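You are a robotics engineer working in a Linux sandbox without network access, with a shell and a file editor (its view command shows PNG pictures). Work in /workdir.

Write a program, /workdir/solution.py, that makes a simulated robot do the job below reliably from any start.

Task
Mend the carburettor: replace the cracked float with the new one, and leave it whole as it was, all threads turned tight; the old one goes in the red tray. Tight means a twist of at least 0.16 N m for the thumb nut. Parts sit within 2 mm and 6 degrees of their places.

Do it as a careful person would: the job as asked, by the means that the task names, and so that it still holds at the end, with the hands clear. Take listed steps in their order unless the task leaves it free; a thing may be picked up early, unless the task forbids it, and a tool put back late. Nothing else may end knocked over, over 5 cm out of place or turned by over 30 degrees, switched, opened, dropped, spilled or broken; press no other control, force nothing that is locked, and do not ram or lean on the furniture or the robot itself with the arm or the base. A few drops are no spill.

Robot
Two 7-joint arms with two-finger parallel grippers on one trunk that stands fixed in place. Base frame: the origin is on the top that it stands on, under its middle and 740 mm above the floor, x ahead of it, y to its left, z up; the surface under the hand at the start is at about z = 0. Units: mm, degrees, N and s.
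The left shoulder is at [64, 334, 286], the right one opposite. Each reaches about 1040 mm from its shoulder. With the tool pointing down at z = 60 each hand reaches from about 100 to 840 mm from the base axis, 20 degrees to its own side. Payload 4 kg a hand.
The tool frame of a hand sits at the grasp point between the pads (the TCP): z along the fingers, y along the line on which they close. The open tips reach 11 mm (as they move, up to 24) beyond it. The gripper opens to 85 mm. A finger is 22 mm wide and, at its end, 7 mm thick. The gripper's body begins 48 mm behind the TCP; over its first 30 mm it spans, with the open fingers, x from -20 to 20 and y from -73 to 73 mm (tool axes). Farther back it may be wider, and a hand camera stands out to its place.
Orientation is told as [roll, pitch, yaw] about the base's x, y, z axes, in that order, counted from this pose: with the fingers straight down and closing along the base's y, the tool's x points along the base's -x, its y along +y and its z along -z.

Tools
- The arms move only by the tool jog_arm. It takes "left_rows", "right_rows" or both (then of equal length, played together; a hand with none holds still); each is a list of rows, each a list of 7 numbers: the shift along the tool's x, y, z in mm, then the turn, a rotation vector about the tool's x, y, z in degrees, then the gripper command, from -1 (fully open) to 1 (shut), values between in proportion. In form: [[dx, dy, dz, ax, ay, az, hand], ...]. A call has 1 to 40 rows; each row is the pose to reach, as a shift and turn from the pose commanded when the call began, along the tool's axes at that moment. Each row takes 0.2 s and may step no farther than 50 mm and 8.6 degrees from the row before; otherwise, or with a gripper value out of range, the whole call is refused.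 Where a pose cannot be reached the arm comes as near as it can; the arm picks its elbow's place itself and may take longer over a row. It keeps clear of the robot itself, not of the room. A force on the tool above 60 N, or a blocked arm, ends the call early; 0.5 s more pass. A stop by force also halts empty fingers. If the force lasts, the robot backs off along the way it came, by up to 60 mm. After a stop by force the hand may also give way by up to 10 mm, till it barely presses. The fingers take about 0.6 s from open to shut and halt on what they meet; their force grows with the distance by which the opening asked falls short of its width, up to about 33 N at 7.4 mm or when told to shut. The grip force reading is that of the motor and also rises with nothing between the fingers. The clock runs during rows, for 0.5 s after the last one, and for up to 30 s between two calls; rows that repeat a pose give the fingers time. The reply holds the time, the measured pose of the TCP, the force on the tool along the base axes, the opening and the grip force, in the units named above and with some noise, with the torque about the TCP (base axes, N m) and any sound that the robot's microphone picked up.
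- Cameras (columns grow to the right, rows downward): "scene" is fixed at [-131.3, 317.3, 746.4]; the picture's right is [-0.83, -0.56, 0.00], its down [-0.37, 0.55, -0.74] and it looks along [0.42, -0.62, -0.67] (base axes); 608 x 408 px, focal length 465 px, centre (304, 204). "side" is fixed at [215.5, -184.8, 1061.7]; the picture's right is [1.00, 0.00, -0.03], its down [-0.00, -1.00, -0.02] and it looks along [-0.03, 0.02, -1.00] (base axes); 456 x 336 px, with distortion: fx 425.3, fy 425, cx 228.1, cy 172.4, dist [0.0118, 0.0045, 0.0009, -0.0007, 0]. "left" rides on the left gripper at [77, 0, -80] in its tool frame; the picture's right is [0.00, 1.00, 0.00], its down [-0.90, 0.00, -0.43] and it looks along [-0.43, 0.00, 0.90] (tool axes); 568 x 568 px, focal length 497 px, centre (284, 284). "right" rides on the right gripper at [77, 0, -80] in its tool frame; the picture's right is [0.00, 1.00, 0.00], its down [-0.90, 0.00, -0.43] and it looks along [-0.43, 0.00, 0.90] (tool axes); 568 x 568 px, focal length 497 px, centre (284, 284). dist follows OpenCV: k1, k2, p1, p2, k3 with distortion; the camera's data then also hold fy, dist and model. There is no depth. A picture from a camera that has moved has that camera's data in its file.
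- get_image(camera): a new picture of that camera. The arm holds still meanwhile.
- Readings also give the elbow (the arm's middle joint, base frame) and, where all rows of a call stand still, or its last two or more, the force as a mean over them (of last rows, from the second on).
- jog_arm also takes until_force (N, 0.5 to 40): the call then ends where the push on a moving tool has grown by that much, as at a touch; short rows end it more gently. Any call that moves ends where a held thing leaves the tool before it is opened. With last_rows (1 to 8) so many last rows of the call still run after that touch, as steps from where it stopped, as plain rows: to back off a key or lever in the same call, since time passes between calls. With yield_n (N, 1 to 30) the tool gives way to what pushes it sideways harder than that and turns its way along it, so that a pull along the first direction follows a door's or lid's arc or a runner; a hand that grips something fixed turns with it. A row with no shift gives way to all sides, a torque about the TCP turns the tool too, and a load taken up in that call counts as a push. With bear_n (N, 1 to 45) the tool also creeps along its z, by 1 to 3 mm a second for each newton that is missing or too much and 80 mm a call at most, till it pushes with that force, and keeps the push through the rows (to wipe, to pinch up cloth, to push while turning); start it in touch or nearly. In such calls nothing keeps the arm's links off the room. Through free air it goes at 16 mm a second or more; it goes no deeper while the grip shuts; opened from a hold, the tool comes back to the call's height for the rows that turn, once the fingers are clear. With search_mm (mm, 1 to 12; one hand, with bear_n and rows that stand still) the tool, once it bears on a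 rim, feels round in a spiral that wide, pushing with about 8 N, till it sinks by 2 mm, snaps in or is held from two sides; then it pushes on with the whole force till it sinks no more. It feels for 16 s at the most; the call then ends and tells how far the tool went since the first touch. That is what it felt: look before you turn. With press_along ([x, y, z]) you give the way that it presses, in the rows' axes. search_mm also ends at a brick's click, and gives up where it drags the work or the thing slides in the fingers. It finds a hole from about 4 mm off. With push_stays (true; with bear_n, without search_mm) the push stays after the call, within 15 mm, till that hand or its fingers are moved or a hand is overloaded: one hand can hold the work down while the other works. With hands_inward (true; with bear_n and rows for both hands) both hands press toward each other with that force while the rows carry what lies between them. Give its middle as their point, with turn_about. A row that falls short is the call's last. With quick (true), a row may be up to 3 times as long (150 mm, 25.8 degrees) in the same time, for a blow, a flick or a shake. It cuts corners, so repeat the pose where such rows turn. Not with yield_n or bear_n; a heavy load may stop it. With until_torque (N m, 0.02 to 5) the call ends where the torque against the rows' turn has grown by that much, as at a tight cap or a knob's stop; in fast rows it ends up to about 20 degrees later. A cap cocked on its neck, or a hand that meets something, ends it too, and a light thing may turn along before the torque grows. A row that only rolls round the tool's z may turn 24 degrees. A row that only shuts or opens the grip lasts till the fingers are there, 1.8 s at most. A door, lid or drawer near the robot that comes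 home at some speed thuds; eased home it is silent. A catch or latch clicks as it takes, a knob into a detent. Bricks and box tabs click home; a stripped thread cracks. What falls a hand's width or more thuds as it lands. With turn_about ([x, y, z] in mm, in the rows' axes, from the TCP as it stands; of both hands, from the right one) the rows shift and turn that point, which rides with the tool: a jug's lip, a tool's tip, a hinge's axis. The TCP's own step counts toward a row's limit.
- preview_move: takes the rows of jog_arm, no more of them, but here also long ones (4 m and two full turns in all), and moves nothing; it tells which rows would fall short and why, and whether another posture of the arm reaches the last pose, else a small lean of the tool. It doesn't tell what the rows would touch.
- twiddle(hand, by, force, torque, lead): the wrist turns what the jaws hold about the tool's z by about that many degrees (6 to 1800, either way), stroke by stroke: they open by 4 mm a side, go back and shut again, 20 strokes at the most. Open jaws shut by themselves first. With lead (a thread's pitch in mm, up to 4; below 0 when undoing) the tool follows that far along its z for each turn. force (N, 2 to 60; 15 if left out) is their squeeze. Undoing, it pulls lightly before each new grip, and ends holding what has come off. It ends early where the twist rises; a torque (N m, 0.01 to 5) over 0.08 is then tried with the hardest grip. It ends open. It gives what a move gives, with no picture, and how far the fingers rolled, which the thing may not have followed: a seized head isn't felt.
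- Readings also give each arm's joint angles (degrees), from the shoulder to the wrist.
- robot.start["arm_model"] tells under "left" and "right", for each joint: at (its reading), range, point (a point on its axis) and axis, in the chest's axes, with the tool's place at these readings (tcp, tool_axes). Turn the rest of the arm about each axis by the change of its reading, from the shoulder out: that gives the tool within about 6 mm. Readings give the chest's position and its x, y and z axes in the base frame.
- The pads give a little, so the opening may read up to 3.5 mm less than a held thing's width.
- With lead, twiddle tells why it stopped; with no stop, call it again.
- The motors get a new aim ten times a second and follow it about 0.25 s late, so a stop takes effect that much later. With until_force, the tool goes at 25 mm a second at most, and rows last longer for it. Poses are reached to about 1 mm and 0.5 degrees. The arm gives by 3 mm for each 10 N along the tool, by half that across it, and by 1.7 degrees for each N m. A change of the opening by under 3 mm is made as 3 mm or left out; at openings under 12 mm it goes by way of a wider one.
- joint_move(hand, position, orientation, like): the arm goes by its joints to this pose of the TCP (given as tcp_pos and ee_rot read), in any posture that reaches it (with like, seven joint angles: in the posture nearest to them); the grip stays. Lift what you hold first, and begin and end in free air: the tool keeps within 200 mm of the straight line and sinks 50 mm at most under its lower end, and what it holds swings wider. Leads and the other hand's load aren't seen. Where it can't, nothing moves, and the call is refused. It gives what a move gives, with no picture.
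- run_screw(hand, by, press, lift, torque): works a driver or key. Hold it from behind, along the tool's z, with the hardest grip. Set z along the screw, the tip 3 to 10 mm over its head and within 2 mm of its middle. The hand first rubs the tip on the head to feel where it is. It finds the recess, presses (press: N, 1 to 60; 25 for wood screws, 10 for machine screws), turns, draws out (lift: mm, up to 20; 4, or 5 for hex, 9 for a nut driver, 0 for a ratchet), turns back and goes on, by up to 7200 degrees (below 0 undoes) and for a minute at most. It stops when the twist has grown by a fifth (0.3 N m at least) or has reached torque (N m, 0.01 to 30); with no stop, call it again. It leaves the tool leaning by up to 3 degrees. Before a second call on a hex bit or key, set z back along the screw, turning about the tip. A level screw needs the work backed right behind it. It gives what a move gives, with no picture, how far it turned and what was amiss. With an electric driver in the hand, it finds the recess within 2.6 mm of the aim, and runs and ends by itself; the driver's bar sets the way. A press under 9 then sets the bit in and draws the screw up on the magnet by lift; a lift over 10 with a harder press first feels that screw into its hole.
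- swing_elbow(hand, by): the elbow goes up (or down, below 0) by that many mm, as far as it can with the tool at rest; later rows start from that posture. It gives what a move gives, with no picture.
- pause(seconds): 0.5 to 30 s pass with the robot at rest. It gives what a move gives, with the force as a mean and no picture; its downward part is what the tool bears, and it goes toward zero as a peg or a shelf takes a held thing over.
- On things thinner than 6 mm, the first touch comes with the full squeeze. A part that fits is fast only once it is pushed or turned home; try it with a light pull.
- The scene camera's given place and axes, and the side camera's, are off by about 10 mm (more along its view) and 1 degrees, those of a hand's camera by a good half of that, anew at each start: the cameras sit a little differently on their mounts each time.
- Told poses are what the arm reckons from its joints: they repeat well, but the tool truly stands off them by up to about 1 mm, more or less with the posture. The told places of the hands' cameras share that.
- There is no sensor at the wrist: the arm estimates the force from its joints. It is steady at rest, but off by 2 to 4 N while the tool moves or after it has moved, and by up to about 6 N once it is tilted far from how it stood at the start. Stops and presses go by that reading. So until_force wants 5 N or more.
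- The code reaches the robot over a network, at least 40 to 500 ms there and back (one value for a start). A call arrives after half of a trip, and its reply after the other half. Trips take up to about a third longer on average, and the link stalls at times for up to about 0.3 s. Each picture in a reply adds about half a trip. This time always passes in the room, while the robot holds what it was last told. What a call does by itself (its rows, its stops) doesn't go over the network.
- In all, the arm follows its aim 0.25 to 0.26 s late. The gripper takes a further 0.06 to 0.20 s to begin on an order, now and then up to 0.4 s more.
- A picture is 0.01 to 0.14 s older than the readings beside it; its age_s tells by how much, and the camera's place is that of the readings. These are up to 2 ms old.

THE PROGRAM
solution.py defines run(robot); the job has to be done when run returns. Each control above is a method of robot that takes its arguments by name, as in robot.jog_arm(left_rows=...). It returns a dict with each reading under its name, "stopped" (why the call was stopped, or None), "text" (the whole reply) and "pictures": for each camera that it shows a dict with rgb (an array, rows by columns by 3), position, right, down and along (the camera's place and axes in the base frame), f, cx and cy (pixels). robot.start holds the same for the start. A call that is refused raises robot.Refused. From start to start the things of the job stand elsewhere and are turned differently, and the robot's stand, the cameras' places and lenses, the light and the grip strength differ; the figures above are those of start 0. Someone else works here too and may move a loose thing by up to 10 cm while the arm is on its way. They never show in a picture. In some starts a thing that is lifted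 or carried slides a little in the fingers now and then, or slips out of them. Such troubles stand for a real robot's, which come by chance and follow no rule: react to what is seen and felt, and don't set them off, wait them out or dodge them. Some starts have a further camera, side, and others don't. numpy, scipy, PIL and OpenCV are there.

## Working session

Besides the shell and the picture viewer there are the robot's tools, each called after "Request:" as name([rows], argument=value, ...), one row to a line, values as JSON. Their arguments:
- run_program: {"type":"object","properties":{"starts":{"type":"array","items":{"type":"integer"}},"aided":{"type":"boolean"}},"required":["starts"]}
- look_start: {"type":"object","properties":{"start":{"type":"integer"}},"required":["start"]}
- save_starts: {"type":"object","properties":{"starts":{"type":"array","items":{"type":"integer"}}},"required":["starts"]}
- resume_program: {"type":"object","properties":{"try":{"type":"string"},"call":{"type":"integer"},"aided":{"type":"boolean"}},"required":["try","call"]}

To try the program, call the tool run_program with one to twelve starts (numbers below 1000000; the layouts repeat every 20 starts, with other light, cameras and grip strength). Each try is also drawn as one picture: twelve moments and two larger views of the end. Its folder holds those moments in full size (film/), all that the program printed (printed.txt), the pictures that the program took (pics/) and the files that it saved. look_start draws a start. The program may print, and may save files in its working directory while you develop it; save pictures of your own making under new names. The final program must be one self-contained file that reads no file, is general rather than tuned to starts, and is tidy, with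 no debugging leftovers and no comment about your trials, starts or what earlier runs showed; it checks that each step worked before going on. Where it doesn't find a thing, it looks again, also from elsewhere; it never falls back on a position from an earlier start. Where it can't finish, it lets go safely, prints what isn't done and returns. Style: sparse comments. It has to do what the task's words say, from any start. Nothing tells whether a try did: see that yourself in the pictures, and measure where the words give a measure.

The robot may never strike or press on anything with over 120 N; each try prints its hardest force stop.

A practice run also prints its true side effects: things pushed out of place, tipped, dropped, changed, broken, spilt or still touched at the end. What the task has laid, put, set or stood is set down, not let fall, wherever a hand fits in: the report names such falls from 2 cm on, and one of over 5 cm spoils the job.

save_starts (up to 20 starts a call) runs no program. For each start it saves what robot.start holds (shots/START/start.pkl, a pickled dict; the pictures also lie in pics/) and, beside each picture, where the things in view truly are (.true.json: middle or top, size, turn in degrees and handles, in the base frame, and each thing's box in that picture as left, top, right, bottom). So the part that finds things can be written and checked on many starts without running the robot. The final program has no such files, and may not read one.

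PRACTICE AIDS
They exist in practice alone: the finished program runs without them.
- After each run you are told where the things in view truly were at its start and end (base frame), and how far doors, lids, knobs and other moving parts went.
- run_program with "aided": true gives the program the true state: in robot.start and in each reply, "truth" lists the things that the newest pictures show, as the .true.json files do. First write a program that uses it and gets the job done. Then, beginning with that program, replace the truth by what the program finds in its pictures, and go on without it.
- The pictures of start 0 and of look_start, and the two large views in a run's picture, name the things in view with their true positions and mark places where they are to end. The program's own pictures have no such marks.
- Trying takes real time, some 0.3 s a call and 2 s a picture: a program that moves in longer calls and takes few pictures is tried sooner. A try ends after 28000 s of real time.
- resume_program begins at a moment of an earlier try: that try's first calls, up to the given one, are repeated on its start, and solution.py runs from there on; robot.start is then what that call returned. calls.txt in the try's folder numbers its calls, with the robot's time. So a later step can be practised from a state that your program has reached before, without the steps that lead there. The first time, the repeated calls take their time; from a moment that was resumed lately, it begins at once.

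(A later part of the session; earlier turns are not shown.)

View /tmp/x.png

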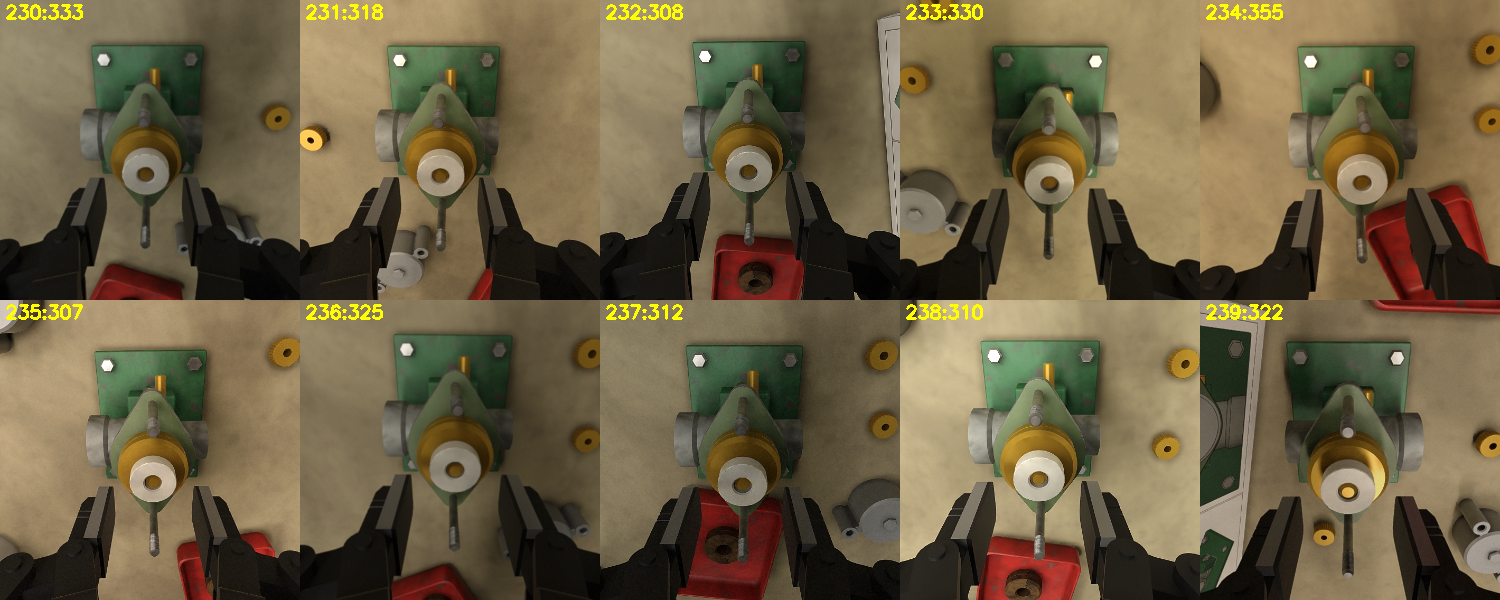

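View /tmp/y.png

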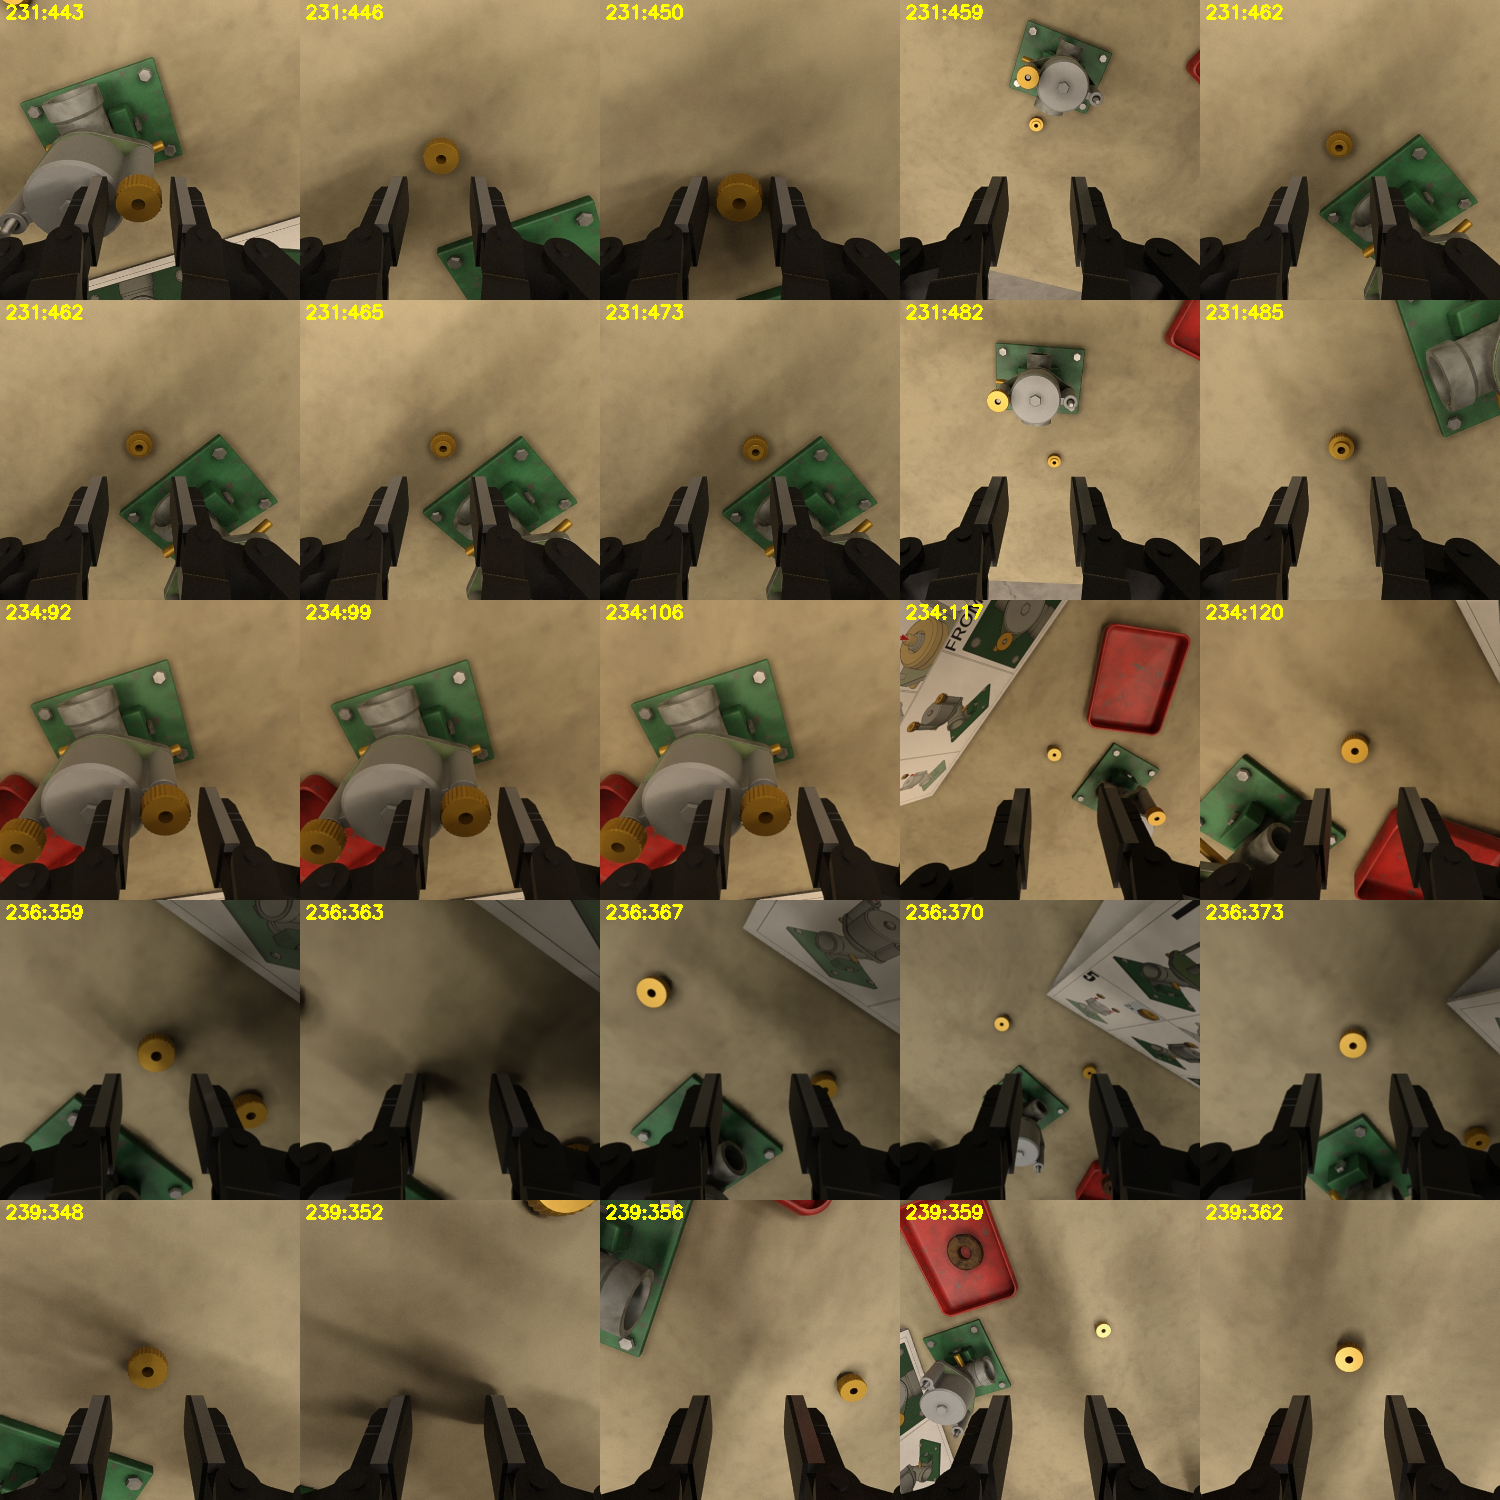

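Request:
run_program(starts=[240,241,242,243,244,245,246,247,248,249])

```text
start 240: the program ran to its end; ended at 1056 s after 581 calls; force stops 0; side effects: none; picture: runs/052_start240/film.png
truly, at the start (base frame, mm): new float middle [249.0, 70.0, 9.0], turned 170.0 degrees; float chamber cover middle [320.0, -150.0, 104.0], turned -90.0 degrees; thumb nut middle [320.0, -112.0, 127.0], turned -90.0 degrees; thumb nut middle [320.0, -188.0, 127.0], turned -90.0 degrees; red tray top [216.0, -403.0, 4.0], turned -123.0 degrees; leaflet middle [526.0, -123.0, 133.0], turned -92.0 degrees; red tray middle [216.0, -403.0, 14.0], turned -123.0 degrees
truly, at the end (base frame, mm): new float middle [320.0, -150.0, 93.0], turned -164.0 degrees; float chamber cover middle [320.0, -150.0, 104.0], turned -90.0 degrees; thumb nut middle [320.0, -112.0, 127.0], turned 52.0 degrees; thumb nut middle [320.0, -188.0, 127.0], turned -32.0 degrees; cracked float middle [214.0, -399.0, 13.0], turned 157.0 degrees; red tray top [216.0, -403.0, 4.0], turned -123.0 degrees; leaflet middle [526.0, -123.0, 133.0], turned -92.0 degrees; red tray middle [216.0, -403.0, 14.0], turned -123.0 degrees
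The float is replaced and both nuts are tight.

start 241: the program ran to its end; ended at 1271 s after 593 calls; force stops 0; side effects: none; picture: runs/052_start241/film.png
truly, at the start (base frame, mm): new float middle [221.0, 7.0, 9.0], turned -51.0 degrees; float chamber cover middle [320.0, -150.0, 104.0], turned -90.0 degrees; thumb nut middle [320.0, -112.0, 127.0], turned -90.0 degrees; thumb nut middle [320.0, -188.0, 127.0], turned -90.0 degrees; red tray top [402.0, -443.0, 4.0], turned -82.0 degrees; red tray middle [402.0, -443.0, 14.0], turned -82.0 degrees; leaflet middle [650.0, -196.0, 133.0], turned -74.0 degrees
truly, at the end (base frame, mm): new float middle [320.0, -150.0, 93.0], turned -25.0 degrees; float chamber cover middle [320.0, -150.0, 104.0], turned -90.0 degrees; thumb nut middle [320.0, -112.0, 127.0], turned 48.0 degrees; thumb nut middle [320.0, -188.0, 127.0], turned 42.0 degrees; cracked float middle [397.0, -440.0, 13.0], turned 162.0 degrees; red tray top [402.0, -443.0, 4.0], turned -82.0 degrees; leaflet middle [650.0, -196.0, 133.0], turned -74.0 degrees; red tray middle [402.0, -443.0, 14.0], turned -82.0 degrees
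The float is replaced and both nuts are tight.

start 242: the program ran to its end; ended at 1001 s after 575 calls; force stops 0; side effects: none; picture: runs/052_start242/film.png
truly, at the start (base frame, mm): new float middle [321.0, 87.0, 9.0], turned -22.0 degrees; float chamber cover middle [320.0, -100.0, 104.0], turned -90.0 degrees; thumb nut middle [320.0, -62.0, 127.0], turned -90.0 degrees; thumb nut middle [320.0, -138.0, 127.0], turned -90.0 degrees; red tray top [298.0, -289.0, 4.0], turned -124.0 degrees; leaflet middle [590.0, -203.0, 133.0], turned -84.0 degrees; red tray middle [298.0, -289.0, 14.0], turned -124.0 degrees
truly, at the end (base frame, mm): new float middle [320.0, -99.0, 93.0], turned 10.0 degrees; float chamber cover middle [320.0, -101.0, 104.0], turned -90.0 degrees; thumb nut middle [320.0, -62.0, 127.0], turned 33.0 degrees; thumb nut middle [320.0, -138.0, 127.0], turned 32.0 degrees; cracked float middle [299.0, -285.0, 13.0], turned -34.0 degrees; red tray top [298.0, -289.0, 4.0], turned -124.0 degrees; red tray middle [298.0, -289.0, 14.0], turned -124.0 degrees; leaflet middle [590.0, -203.0, 133.0], turned -84.0 degrees
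The float is replaced and both nuts are tight.

start 243: the program ran to its end; ended at 1035 s after 572 calls; force stops 0; side effects: none; picture: runs/052_start243/film.png
truly, at the start (base frame, mm): new float middle [126.0, 51.0, 9.0], turned 130.0 degrees; float chamber cover middle [270.0, -100.0, 104.0], turned -90.0 degrees; thumb nut middle [270.0, -62.0, 127.0], turned -90.0 degrees; thumb nut middle [270.0, -138.0, 127.0], turned -90.0 degrees; red tray top [214.0, -349.0, 4.0], turned -113.0 degrees; leaflet middle [511.0, -204.0, 133.0], turned -90.0 degrees; red tray middle [214.0, -349.0, 14.0], turned -113.0 degrees
truly, at the end (base frame, mm): new float middle [270.0, -99.0, 93.0], turned 139.0 degrees; float chamber cover middle [270.0, -101.0, 104.0], turned -90.0 degrees; thumb nut middle [270.0, -62.0, 127.0], turned 49.0 degrees; thumb nut middle [270.0, -138.0, 127.0], turned 21.0 degrees; cracked float middle [219.0, -346.0, 13.0], turned -35.0 degrees; red tray top [214.0, -349.0, 4.0], turned -113.0 degrees; leaflet middle [511.0, -204.0, 133.0], turned -90.0 degrees; red tray middle [214.0, -349.0, 14.0], turned -113.0 degrees
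The float is replaced and both nuts are tight.

start 244: the program ran to its end; ended at 1140 s after 595 calls; force stops 0; side effects: none; picture: runs/052_start244/film.png
truly, at the start (base frame, mm): new float middle [469.0, -89.0, 9.0], turned 24.0 degrees; float chamber cover middle [550.0, 20.0, 104.0], turned 0.0 degrees; thumb nut middle [512.0, 20.0, 127.0], turned 0.0 degrees; thumb nut middle [588.0, 20.0, 127.0], turned 0.0 degrees; red tray top [725.0, -98.0, 4.0], turned 6.0 degrees; leaflet middle [494.0, 300.0, 133.0], turned -9.0 degrees
truly, at the end (base frame, mm): new float middle [551.0, 20.0, 93.0], turned 23.0 degrees; float chamber cover middle [551.0, 20.0, 104.0], turned 0.0 degrees; thumb nut middle [512.0, 20.0, 127.0], turned 171.0 degrees; thumb nut middle [588.0, 20.0, 127.0], turned 127.0 degrees; cracked float middle [721.0, -95.0, 13.0], turned -50.0 degrees; red tray top [725.0, -98.0, 4.0], turned 6.0 degrees; leaflet middle [494.0, 300.0, 133.0], turned -9.0 degrees; red tray middle [725.0, -98.0, 14.0], turned 6.0 degrees
The float is replaced and both nuts are tight.

start 245: the program ran to its end; ended at 1002 s after 575 calls; force stops 0; side effects: none; picture: runs/052_start245/film.png
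truly, at the start (base frame, mm): new float middle [406.0, -89.0, 9.0], turned 109.0 degrees; float chamber cover middle [320.0, -200.0, 104.0], turned -90.0 degrees; thumb nut middle [320.0, -162.0, 127.0], turned -90.0 degrees; thumb nut middle [320.0, -238.0, 127.0], turned -90.0 degrees; red tray top [230.0, -383.0, 4.0], turned -107.0 degrees; leaflet middle [584.0, -317.0, 133.0], turned -96.0 degrees; red tray middle [230.0, -383.0, 14.0], turned -107.0 degrees
truly, at the end (base frame, mm): new float middle [321.0, -200.0, 93.0], turned -166.0 degrees; float chamber cover middle [320.0, -200.0, 104.0], turned -90.0 degrees; thumb nut middle [320.0, -162.0, 127.0], turned 67.0 degrees; thumb nut middle [320.0, -238.0, 127.0], turned 41.0 degrees; cracked float middle [234.0, -386.0, 13.0], turned 163.0 degrees; red tray top [230.0, -383.0, 4.0], turned -107.0 degrees; red tray middle [230.0, -383.0, 14.0], turned -107.0 degrees; leaflet middle [584.0, -317.0, 133.0], turned -96.0 degrees
The float is replaced and both nuts are tight.

start 246: the program ran to its end; ended at 1114 s after 616 calls; force stops 0; side effects: none; picture: runs/052_start246/film.png
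truly, at the start (base frame, mm): new float middle [172.0, 201.0, 9.0], turned 154.0 degrees; float chamber cover middle [262.0, -21.0, 104.0], turned -45.0 degrees; thumb nut middle [235.0, 6.0, 127.0], turned -45.0 degrees; thumb nut middle [288.0, -48.0, 127.0], turned -45.0 degrees; red tray top [311.0, -193.0, 4.0], turned -72.0 degrees; leaflet middle [505.0, 194.0, 133.0], turned -26.0 degrees; red tray middle [311.0, -193.0, 14.0], turned -72.0 degrees
truly, at the end (base frame, mm): new float middle [261.0, -21.0, 93.0], turned -149.0 degrees; float chamber cover middle [262.0, -21.0, 104.0], turned -45.0 degrees; thumb nut middle [235.0, 6.0, 127.0], turned -90.0 degrees; thumb nut middle [288.0, -48.0, 127.0], turned 123.0 degrees; cracked float middle [312.0, -191.0, 13.0], turned -136.0 degrees; red tray top [311.0, -193.0, 4.0], turned -72.0 degrees; red tray middle [311.0, -193.0, 14.0], turned -72.0 degrees; leaflet middle [505.0, 194.0, 133.0], turned -26.0 degrees
The float is replaced and both nuts are tight.

start 247: the program ran to its end; ended at 1150 s after 575 calls; force stops 0; side effects: none; picture: runs/052_start247/film.png
truly, at the start (base frame, mm): new float middle [138.0, 60.0, 9.0], turned 72.0 degrees; float chamber cover middle [270.0, -50.0, 104.0], turned -90.0 degrees; thumb nut middle [270.0, -12.0, 127.0], turned -90.0 degrees; thumb nut middle [270.0, -88.0, 127.0], turned -90.0 degrees; red tray top [211.0, -281.0, 4.0], turned -112.0 degrees; leaflet middle [530.0, -60.0, 133.0], turned -84.0 degrees; red tray middle [211.0, -281.0, 14.0], turned -112.0 degrees
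truly, at the end (base frame, mm): new float middle [270.0, -49.0, 93.0], turned 84.0 degrees; float chamber cover middle [270.0, -50.0, 104.0], turned -90.0 degrees; thumb nut middle [270.0, -12.0, 127.0], turned 29.0 degrees; thumb nut middle [270.0, -88.0, 127.0], turned 32.0 degrees; cracked float middle [214.0, -279.0, 13.0], turned -25.0 degrees; red tray top [211.0, -281.0, 4.0], turned -112.0 degrees; leaflet middle [530.0, -60.0, 133.0], turned -84.0 degrees; red tray middle [211.0, -281.0, 14.0], turned -112.0 degrees
The float is replaced and both nuts are tight.

start 248: the program ran to its end; ended at 1175 s after 630 calls; force stops 0; side effects: none; picture: runs/052_start248/film.png
truly, at the start (base frame, mm): new float middle [236.0, 63.0, 9.0], turned 14.0 degrees; float chamber cover middle [320.0, -150.0, 104.0], turned -90.0 degrees; thumb nut middle [320.0, -112.0, 127.0], turned -90.0 degrees; thumb nut middle [320.0, -188.0, 127.0], turned -90.0 degrees; red tray top [294.0, -399.0, 4.0], turned -115.0 degrees; leaflet middle [623.0, -108.0, 133.0], turned -110.0 degrees; red tray middle [294.0, -399.0, 14.0], turned -115.0 degrees
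truly, at the end (base frame, mm): new float middle [320.0, -150.0, 93.0], turned 39.0 degrees; float chamber cover middle [321.0, -150.0, 104.0], turned -90.0 degrees; thumb nut middle [320.0, -112.0, 127.0], turned 125.0 degrees; thumb nut middle [320.0, -188.0, 127.0], turned 43.0 degrees; cracked float middle [295.0, -400.0, 13.0], turned 149.0 degrees; red tray top [294.0, -399.0, 4.0], turned -115.0 degrees; red tray middle [294.0, -399.0, 14.0], turned -115.0 degrees; leaflet middle [623.0, -108.0, 133.0], turned -110.0 degrees
The float is replaced and both nuts are tight.

start 249: the program ran to its end; ended at 1058 s after 585 calls; force stops 0; side effects: none; picture: runs/052_start249/film.png
truly, at the start (base frame, mm): new float middle [466.0, -89.0, 9.0], turned 101.0 degrees; float chamber cover middle [450.0, 20.0, 104.0], turned 0.0 degrees; thumb nut middle [412.0, 20.0, 127.0], turned 0.0 degrees; thumb nut middle [488.0, 20.0, 127.0], turned 0.0 degrees; red tray top [753.0, 56.0, 4.0], turned -37.0 degrees; leaflet middle [386.0, 252.0, 133.0], turned 15.0 degrees
truly, at the end (base frame, mm): new float middle [451.0, 21.0, 93.0], turned 104.0 degrees; float chamber cover middle [450.0, 20.0, 104.0], turned 0.0 degrees; thumb nut middle [412.0, 20.0, 127.0], turned 117.0 degrees; thumb nut middle [488.0, 20.0, 127.0], turned 134.0 degrees; cracked float middle [748.0, 54.0, 13.0], turned 44.0 degrees; red tray top [753.0, 56.0, 4.0], turned -37.0 degrees; leaflet middle [386.0, 252.0, 133.0], turned 15.0 degrees
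The float is replaced and both nuts are tight.
```

```bash
cd /workdir; rm -f /tmp/y.png; python dev/audit.py $(cd runs; ls -d 052_*); for d in runs/051_* runs/052_*; do cmp -s solution.py $d/solution.py || echo DIFF $d; done; for d in runs/052_*; do echo $d $(grep -c twiddle $d/calls.txt); done; python - <<'EOF'
import cv2,glob,numpy as np
ims=[]
for d in sorted(glob.glob('/workdir/runs/052_*')):
    im=cv2.imread(d+'/film.png')[600:]; im=cv2.resize(im,(800,250)); cv2.putText(im,d[-3:],(5,22),0,.8,(0,255,255),2); ims.append(im)
cv2.imwrite('/tmp/z.png',np.vstack([np.hstack(ims[i:i+2]) for i in range(0,10,2)]))
EOF
sed -n 450,486p runs/051_start231/calls.txt | tr '\n' ';'
```

```text
052_start240 ring looks [332] wide looks []
052_start241 ring looks [312] wide looks [325, 348]
052_start242 ring looks [307] wide looks [315]
052_start243 ring looks [317] wide looks []
052_start244 ring looks [329] wide looks [366]
052_start245 ring looks [314] wide looks [357]
052_start246 ring looks [325] wide looks [118, 491]
052_start247 ring looks [314] wide looks []
052_start248 ring looks [328] wide looks [116, 365]
052_start249 ring looks [340] wide looks [288]
runs/052_start240 2
runs/052_start241 2
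runs/052_start242 2
runs/052_start243 2
runs/052_start244 2
runs/052_start245 2
runs/052_start246 2
runs/052_start247 3
runs/052_start248 2
runs/052_start249 2
450 833.6 s get_image;451 834.6 s jog_arm;452 835.7 s jog_arm;453 836.8 s jog_arm;454 837.9 s jog_arm;455 839.5 s jog_arm;456 840.8 s jog_arm;457 847.9 s jog_arm;458 848.8 s jog_arm;459 849.0 s get_image;460 856.5 s jog_arm;461 857.4 s jog_arm;462 857.6 s get_image;463 861.1 s jog_arm;464 862.0 s jog_arm;465 862.2 s get_image;466 871.8 s jog_arm;467 872.7 s jog_arm;468 875.8 s jog_arm;469 877.1 s jog_arm;470 878.4 s jog_arm;471 886.5 s jog_arm;472 887.4 s jog_arm;473 887.5 s get_image;474 898.0 s jog_arm;475 898.9 s jog_arm;476 902.0 s jog_arm;477 903.1 s jog_arm;478 908.7 s jog_arm;479 910.1 s jog_arm;480 914.6 s jog_arm;481 915.5 s jog_arm;482 915.6 s get_image;483 921.4 s jog_arm;484 922.3 s jog_arm;485 922.5 s get_image;486 924.9 s jog_arm;
```

View /tmp/x.png

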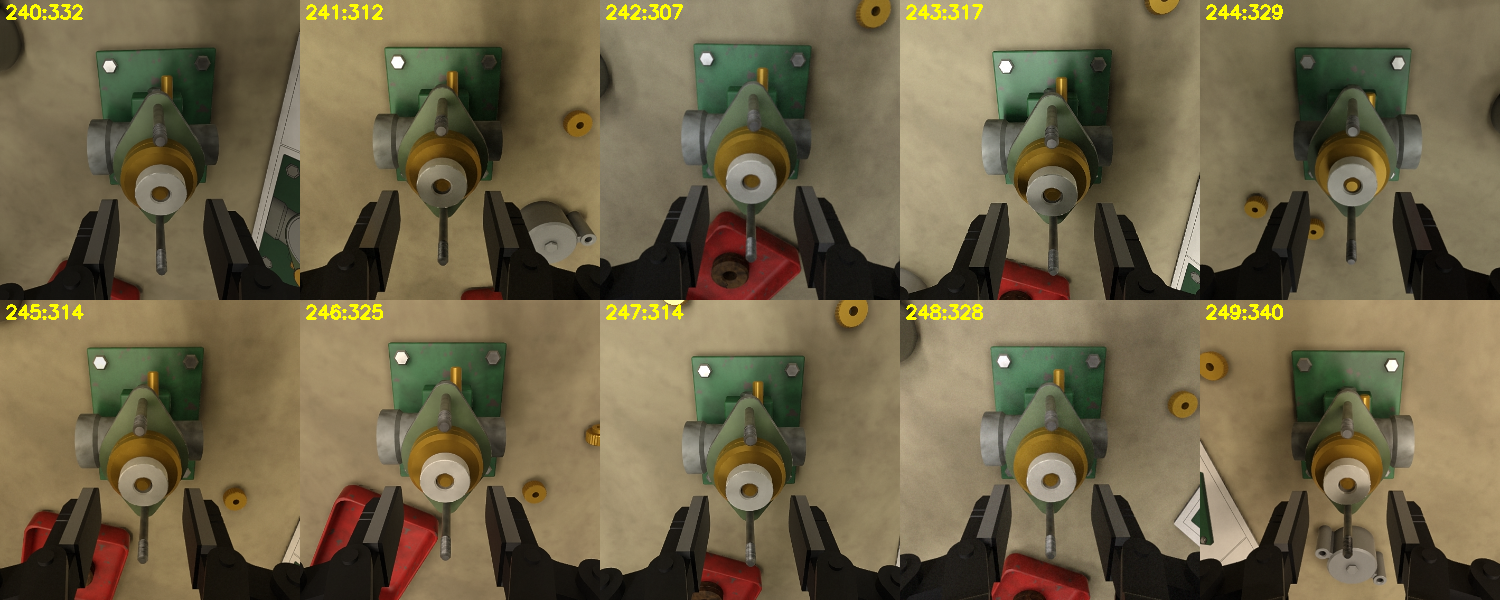

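View /tmp/y.png

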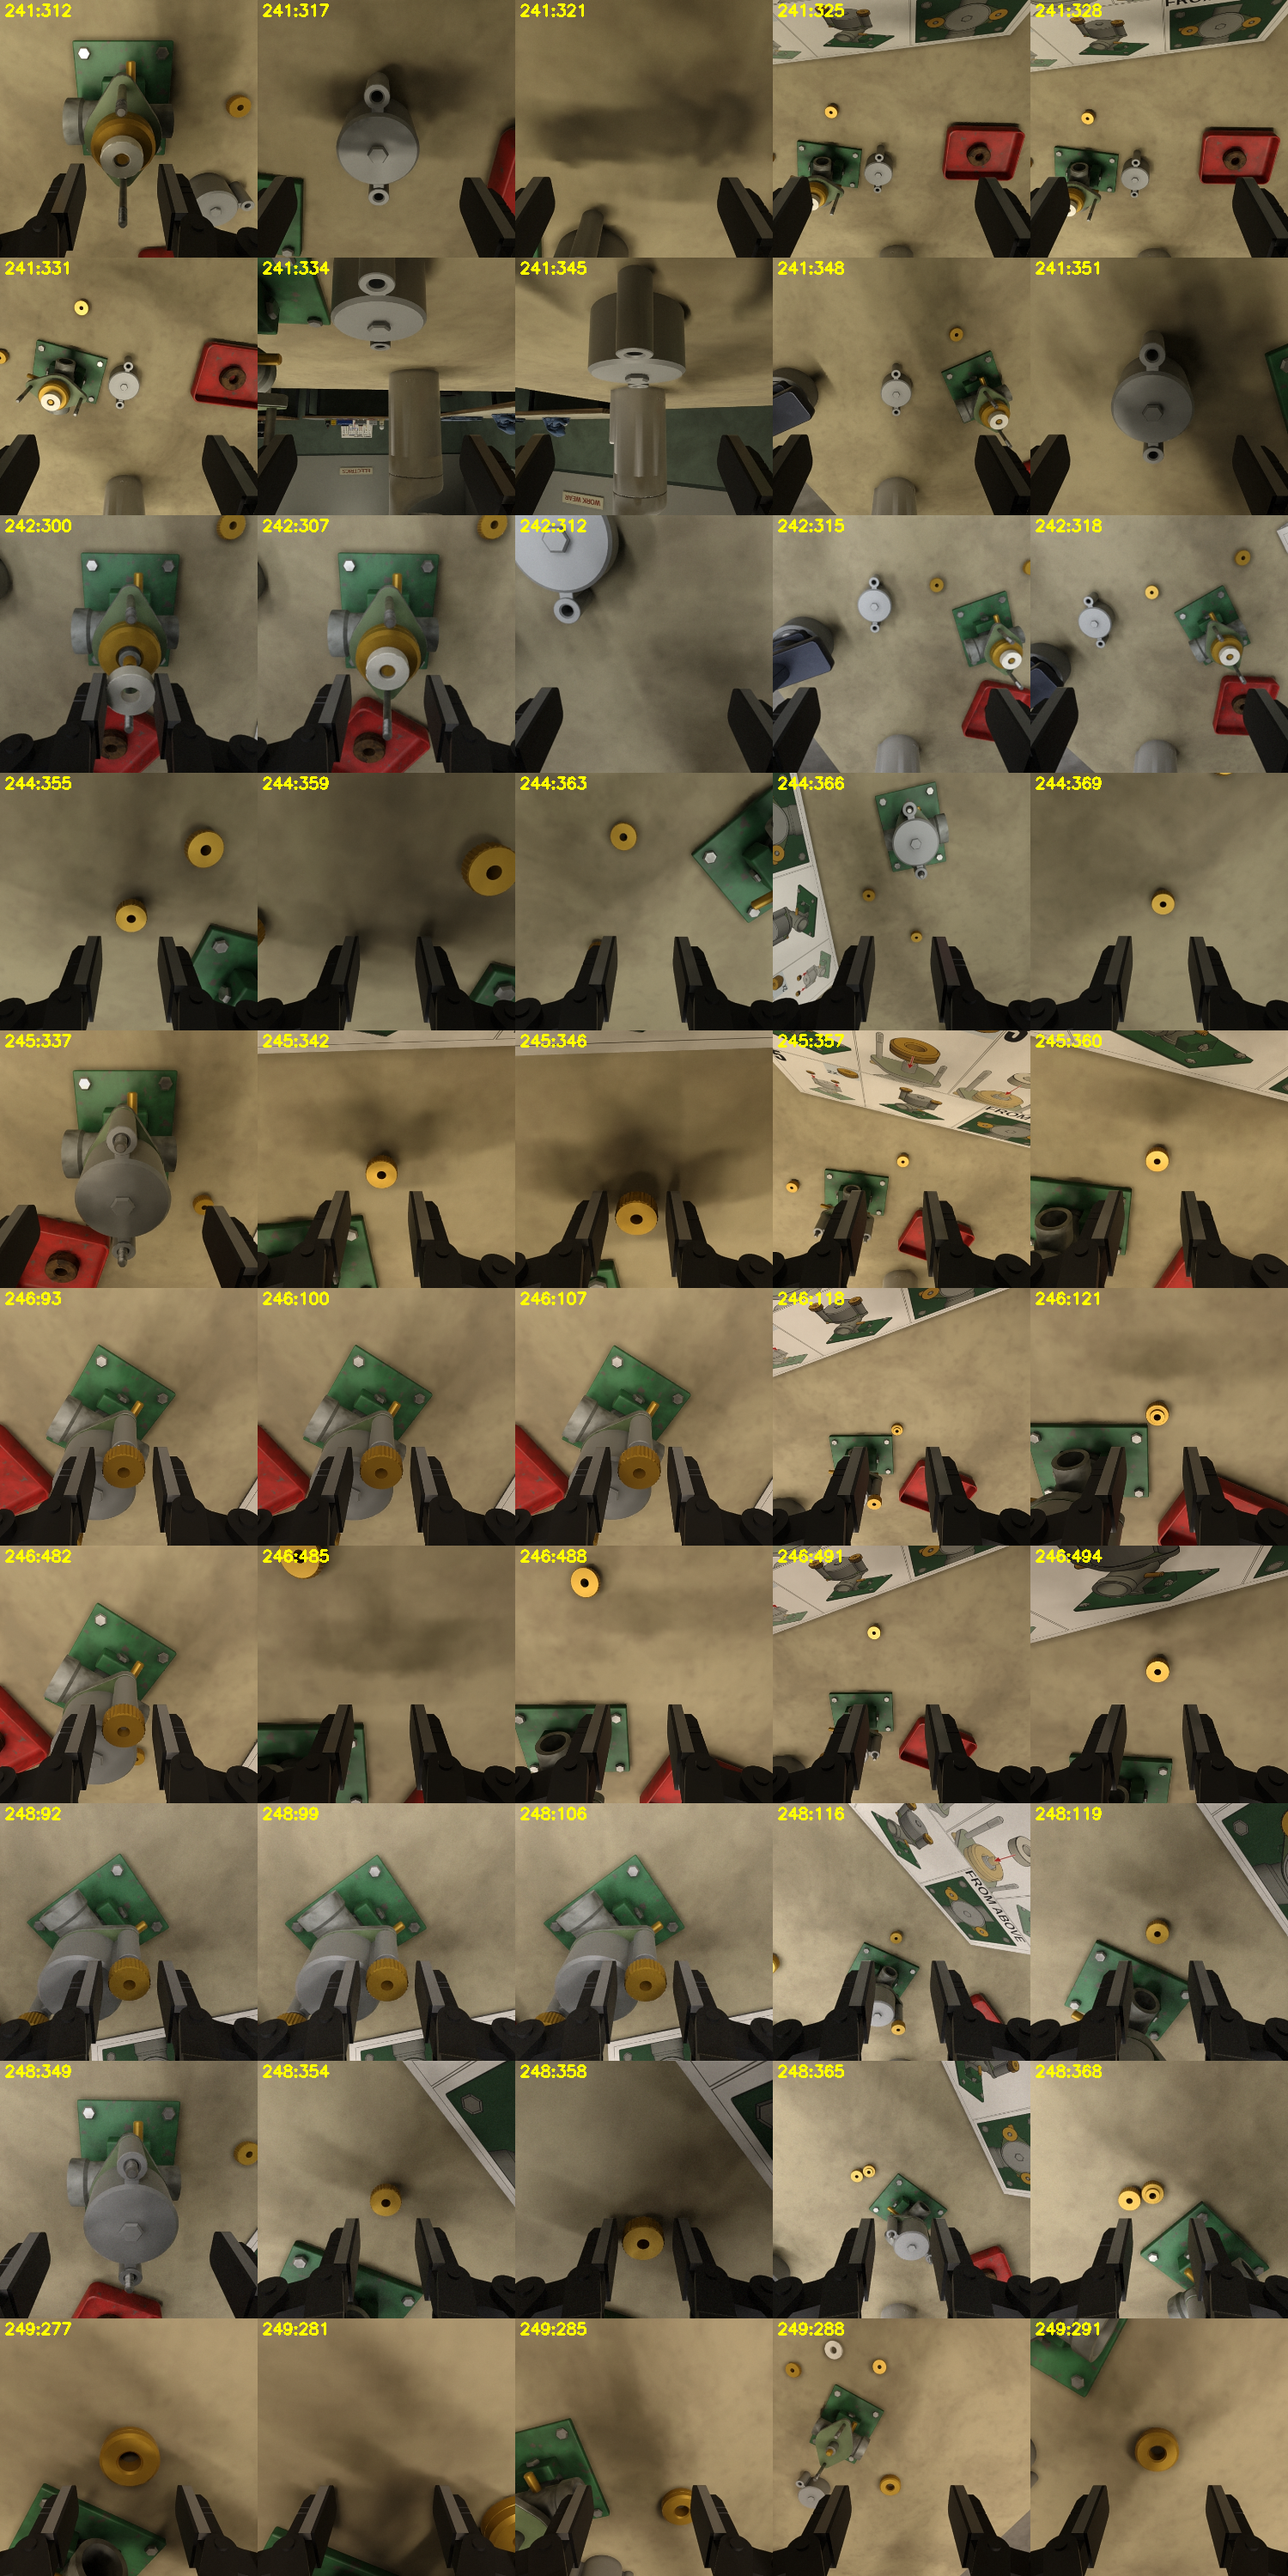

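View /tmp/z.png

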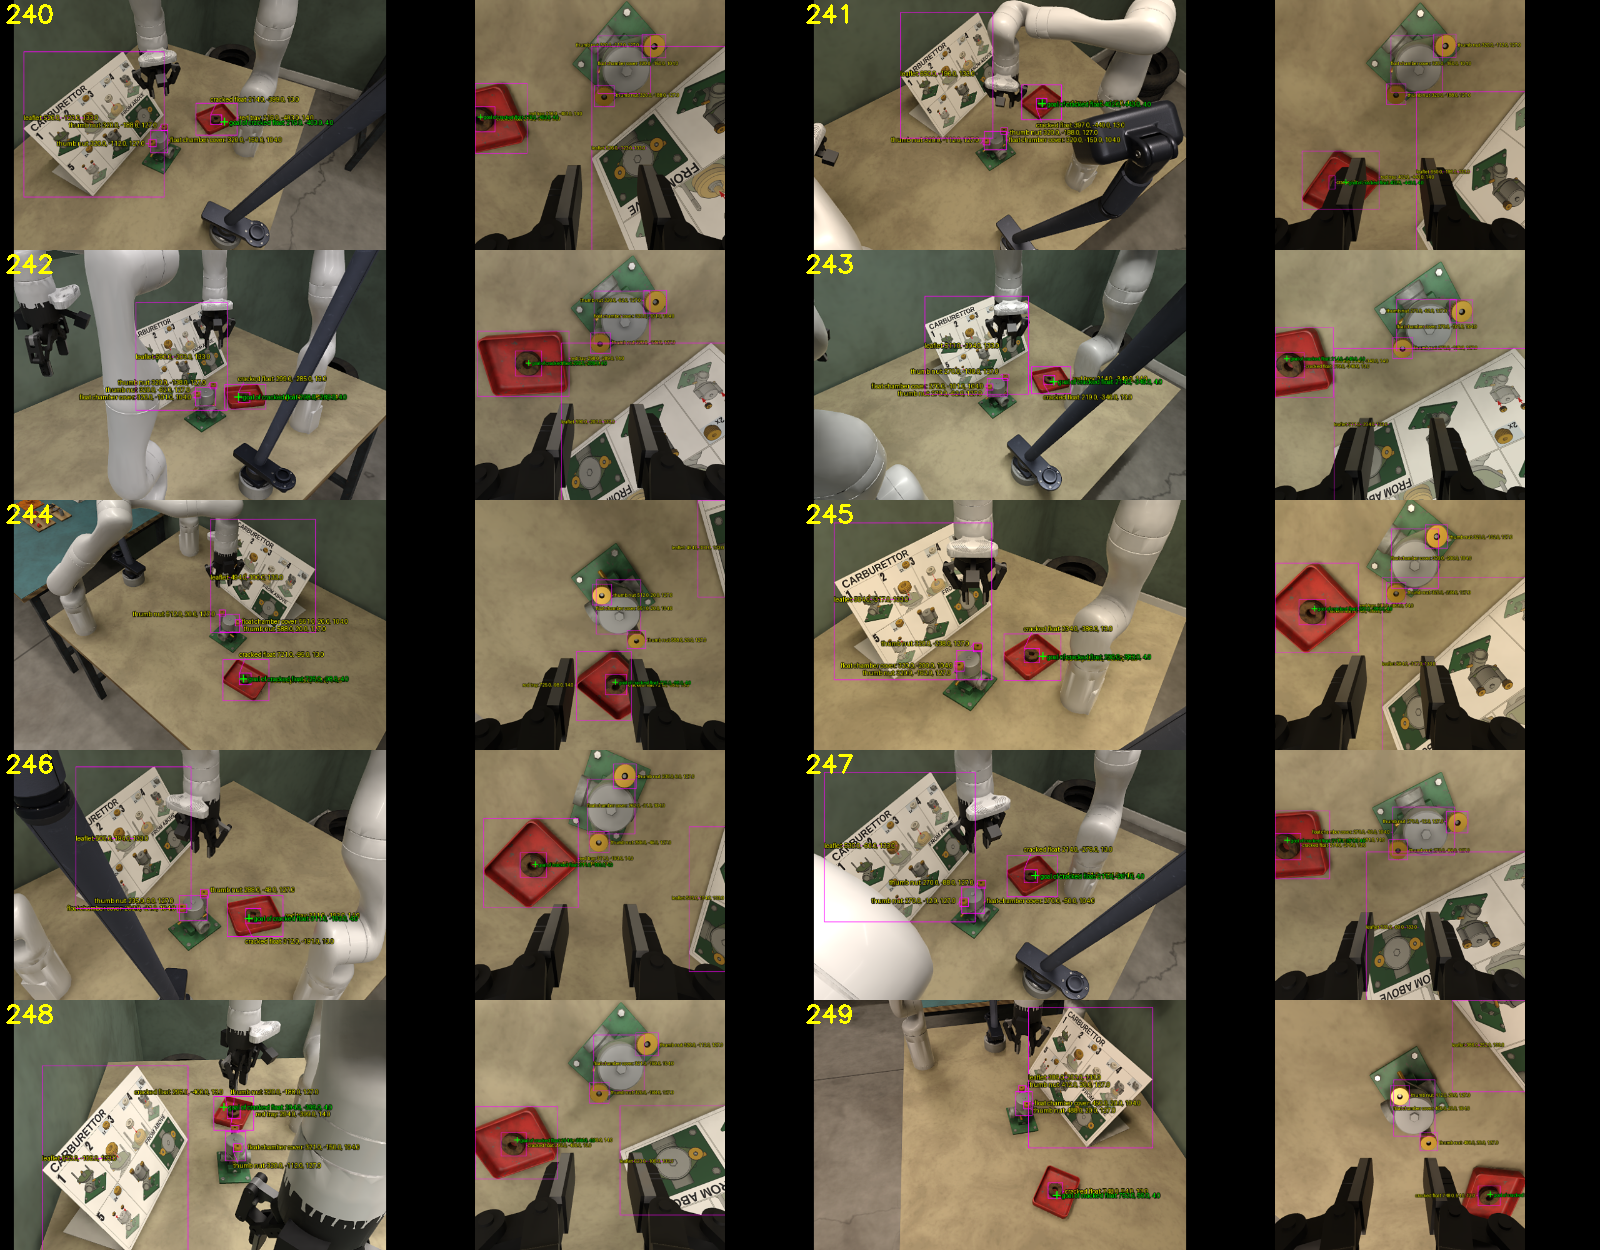

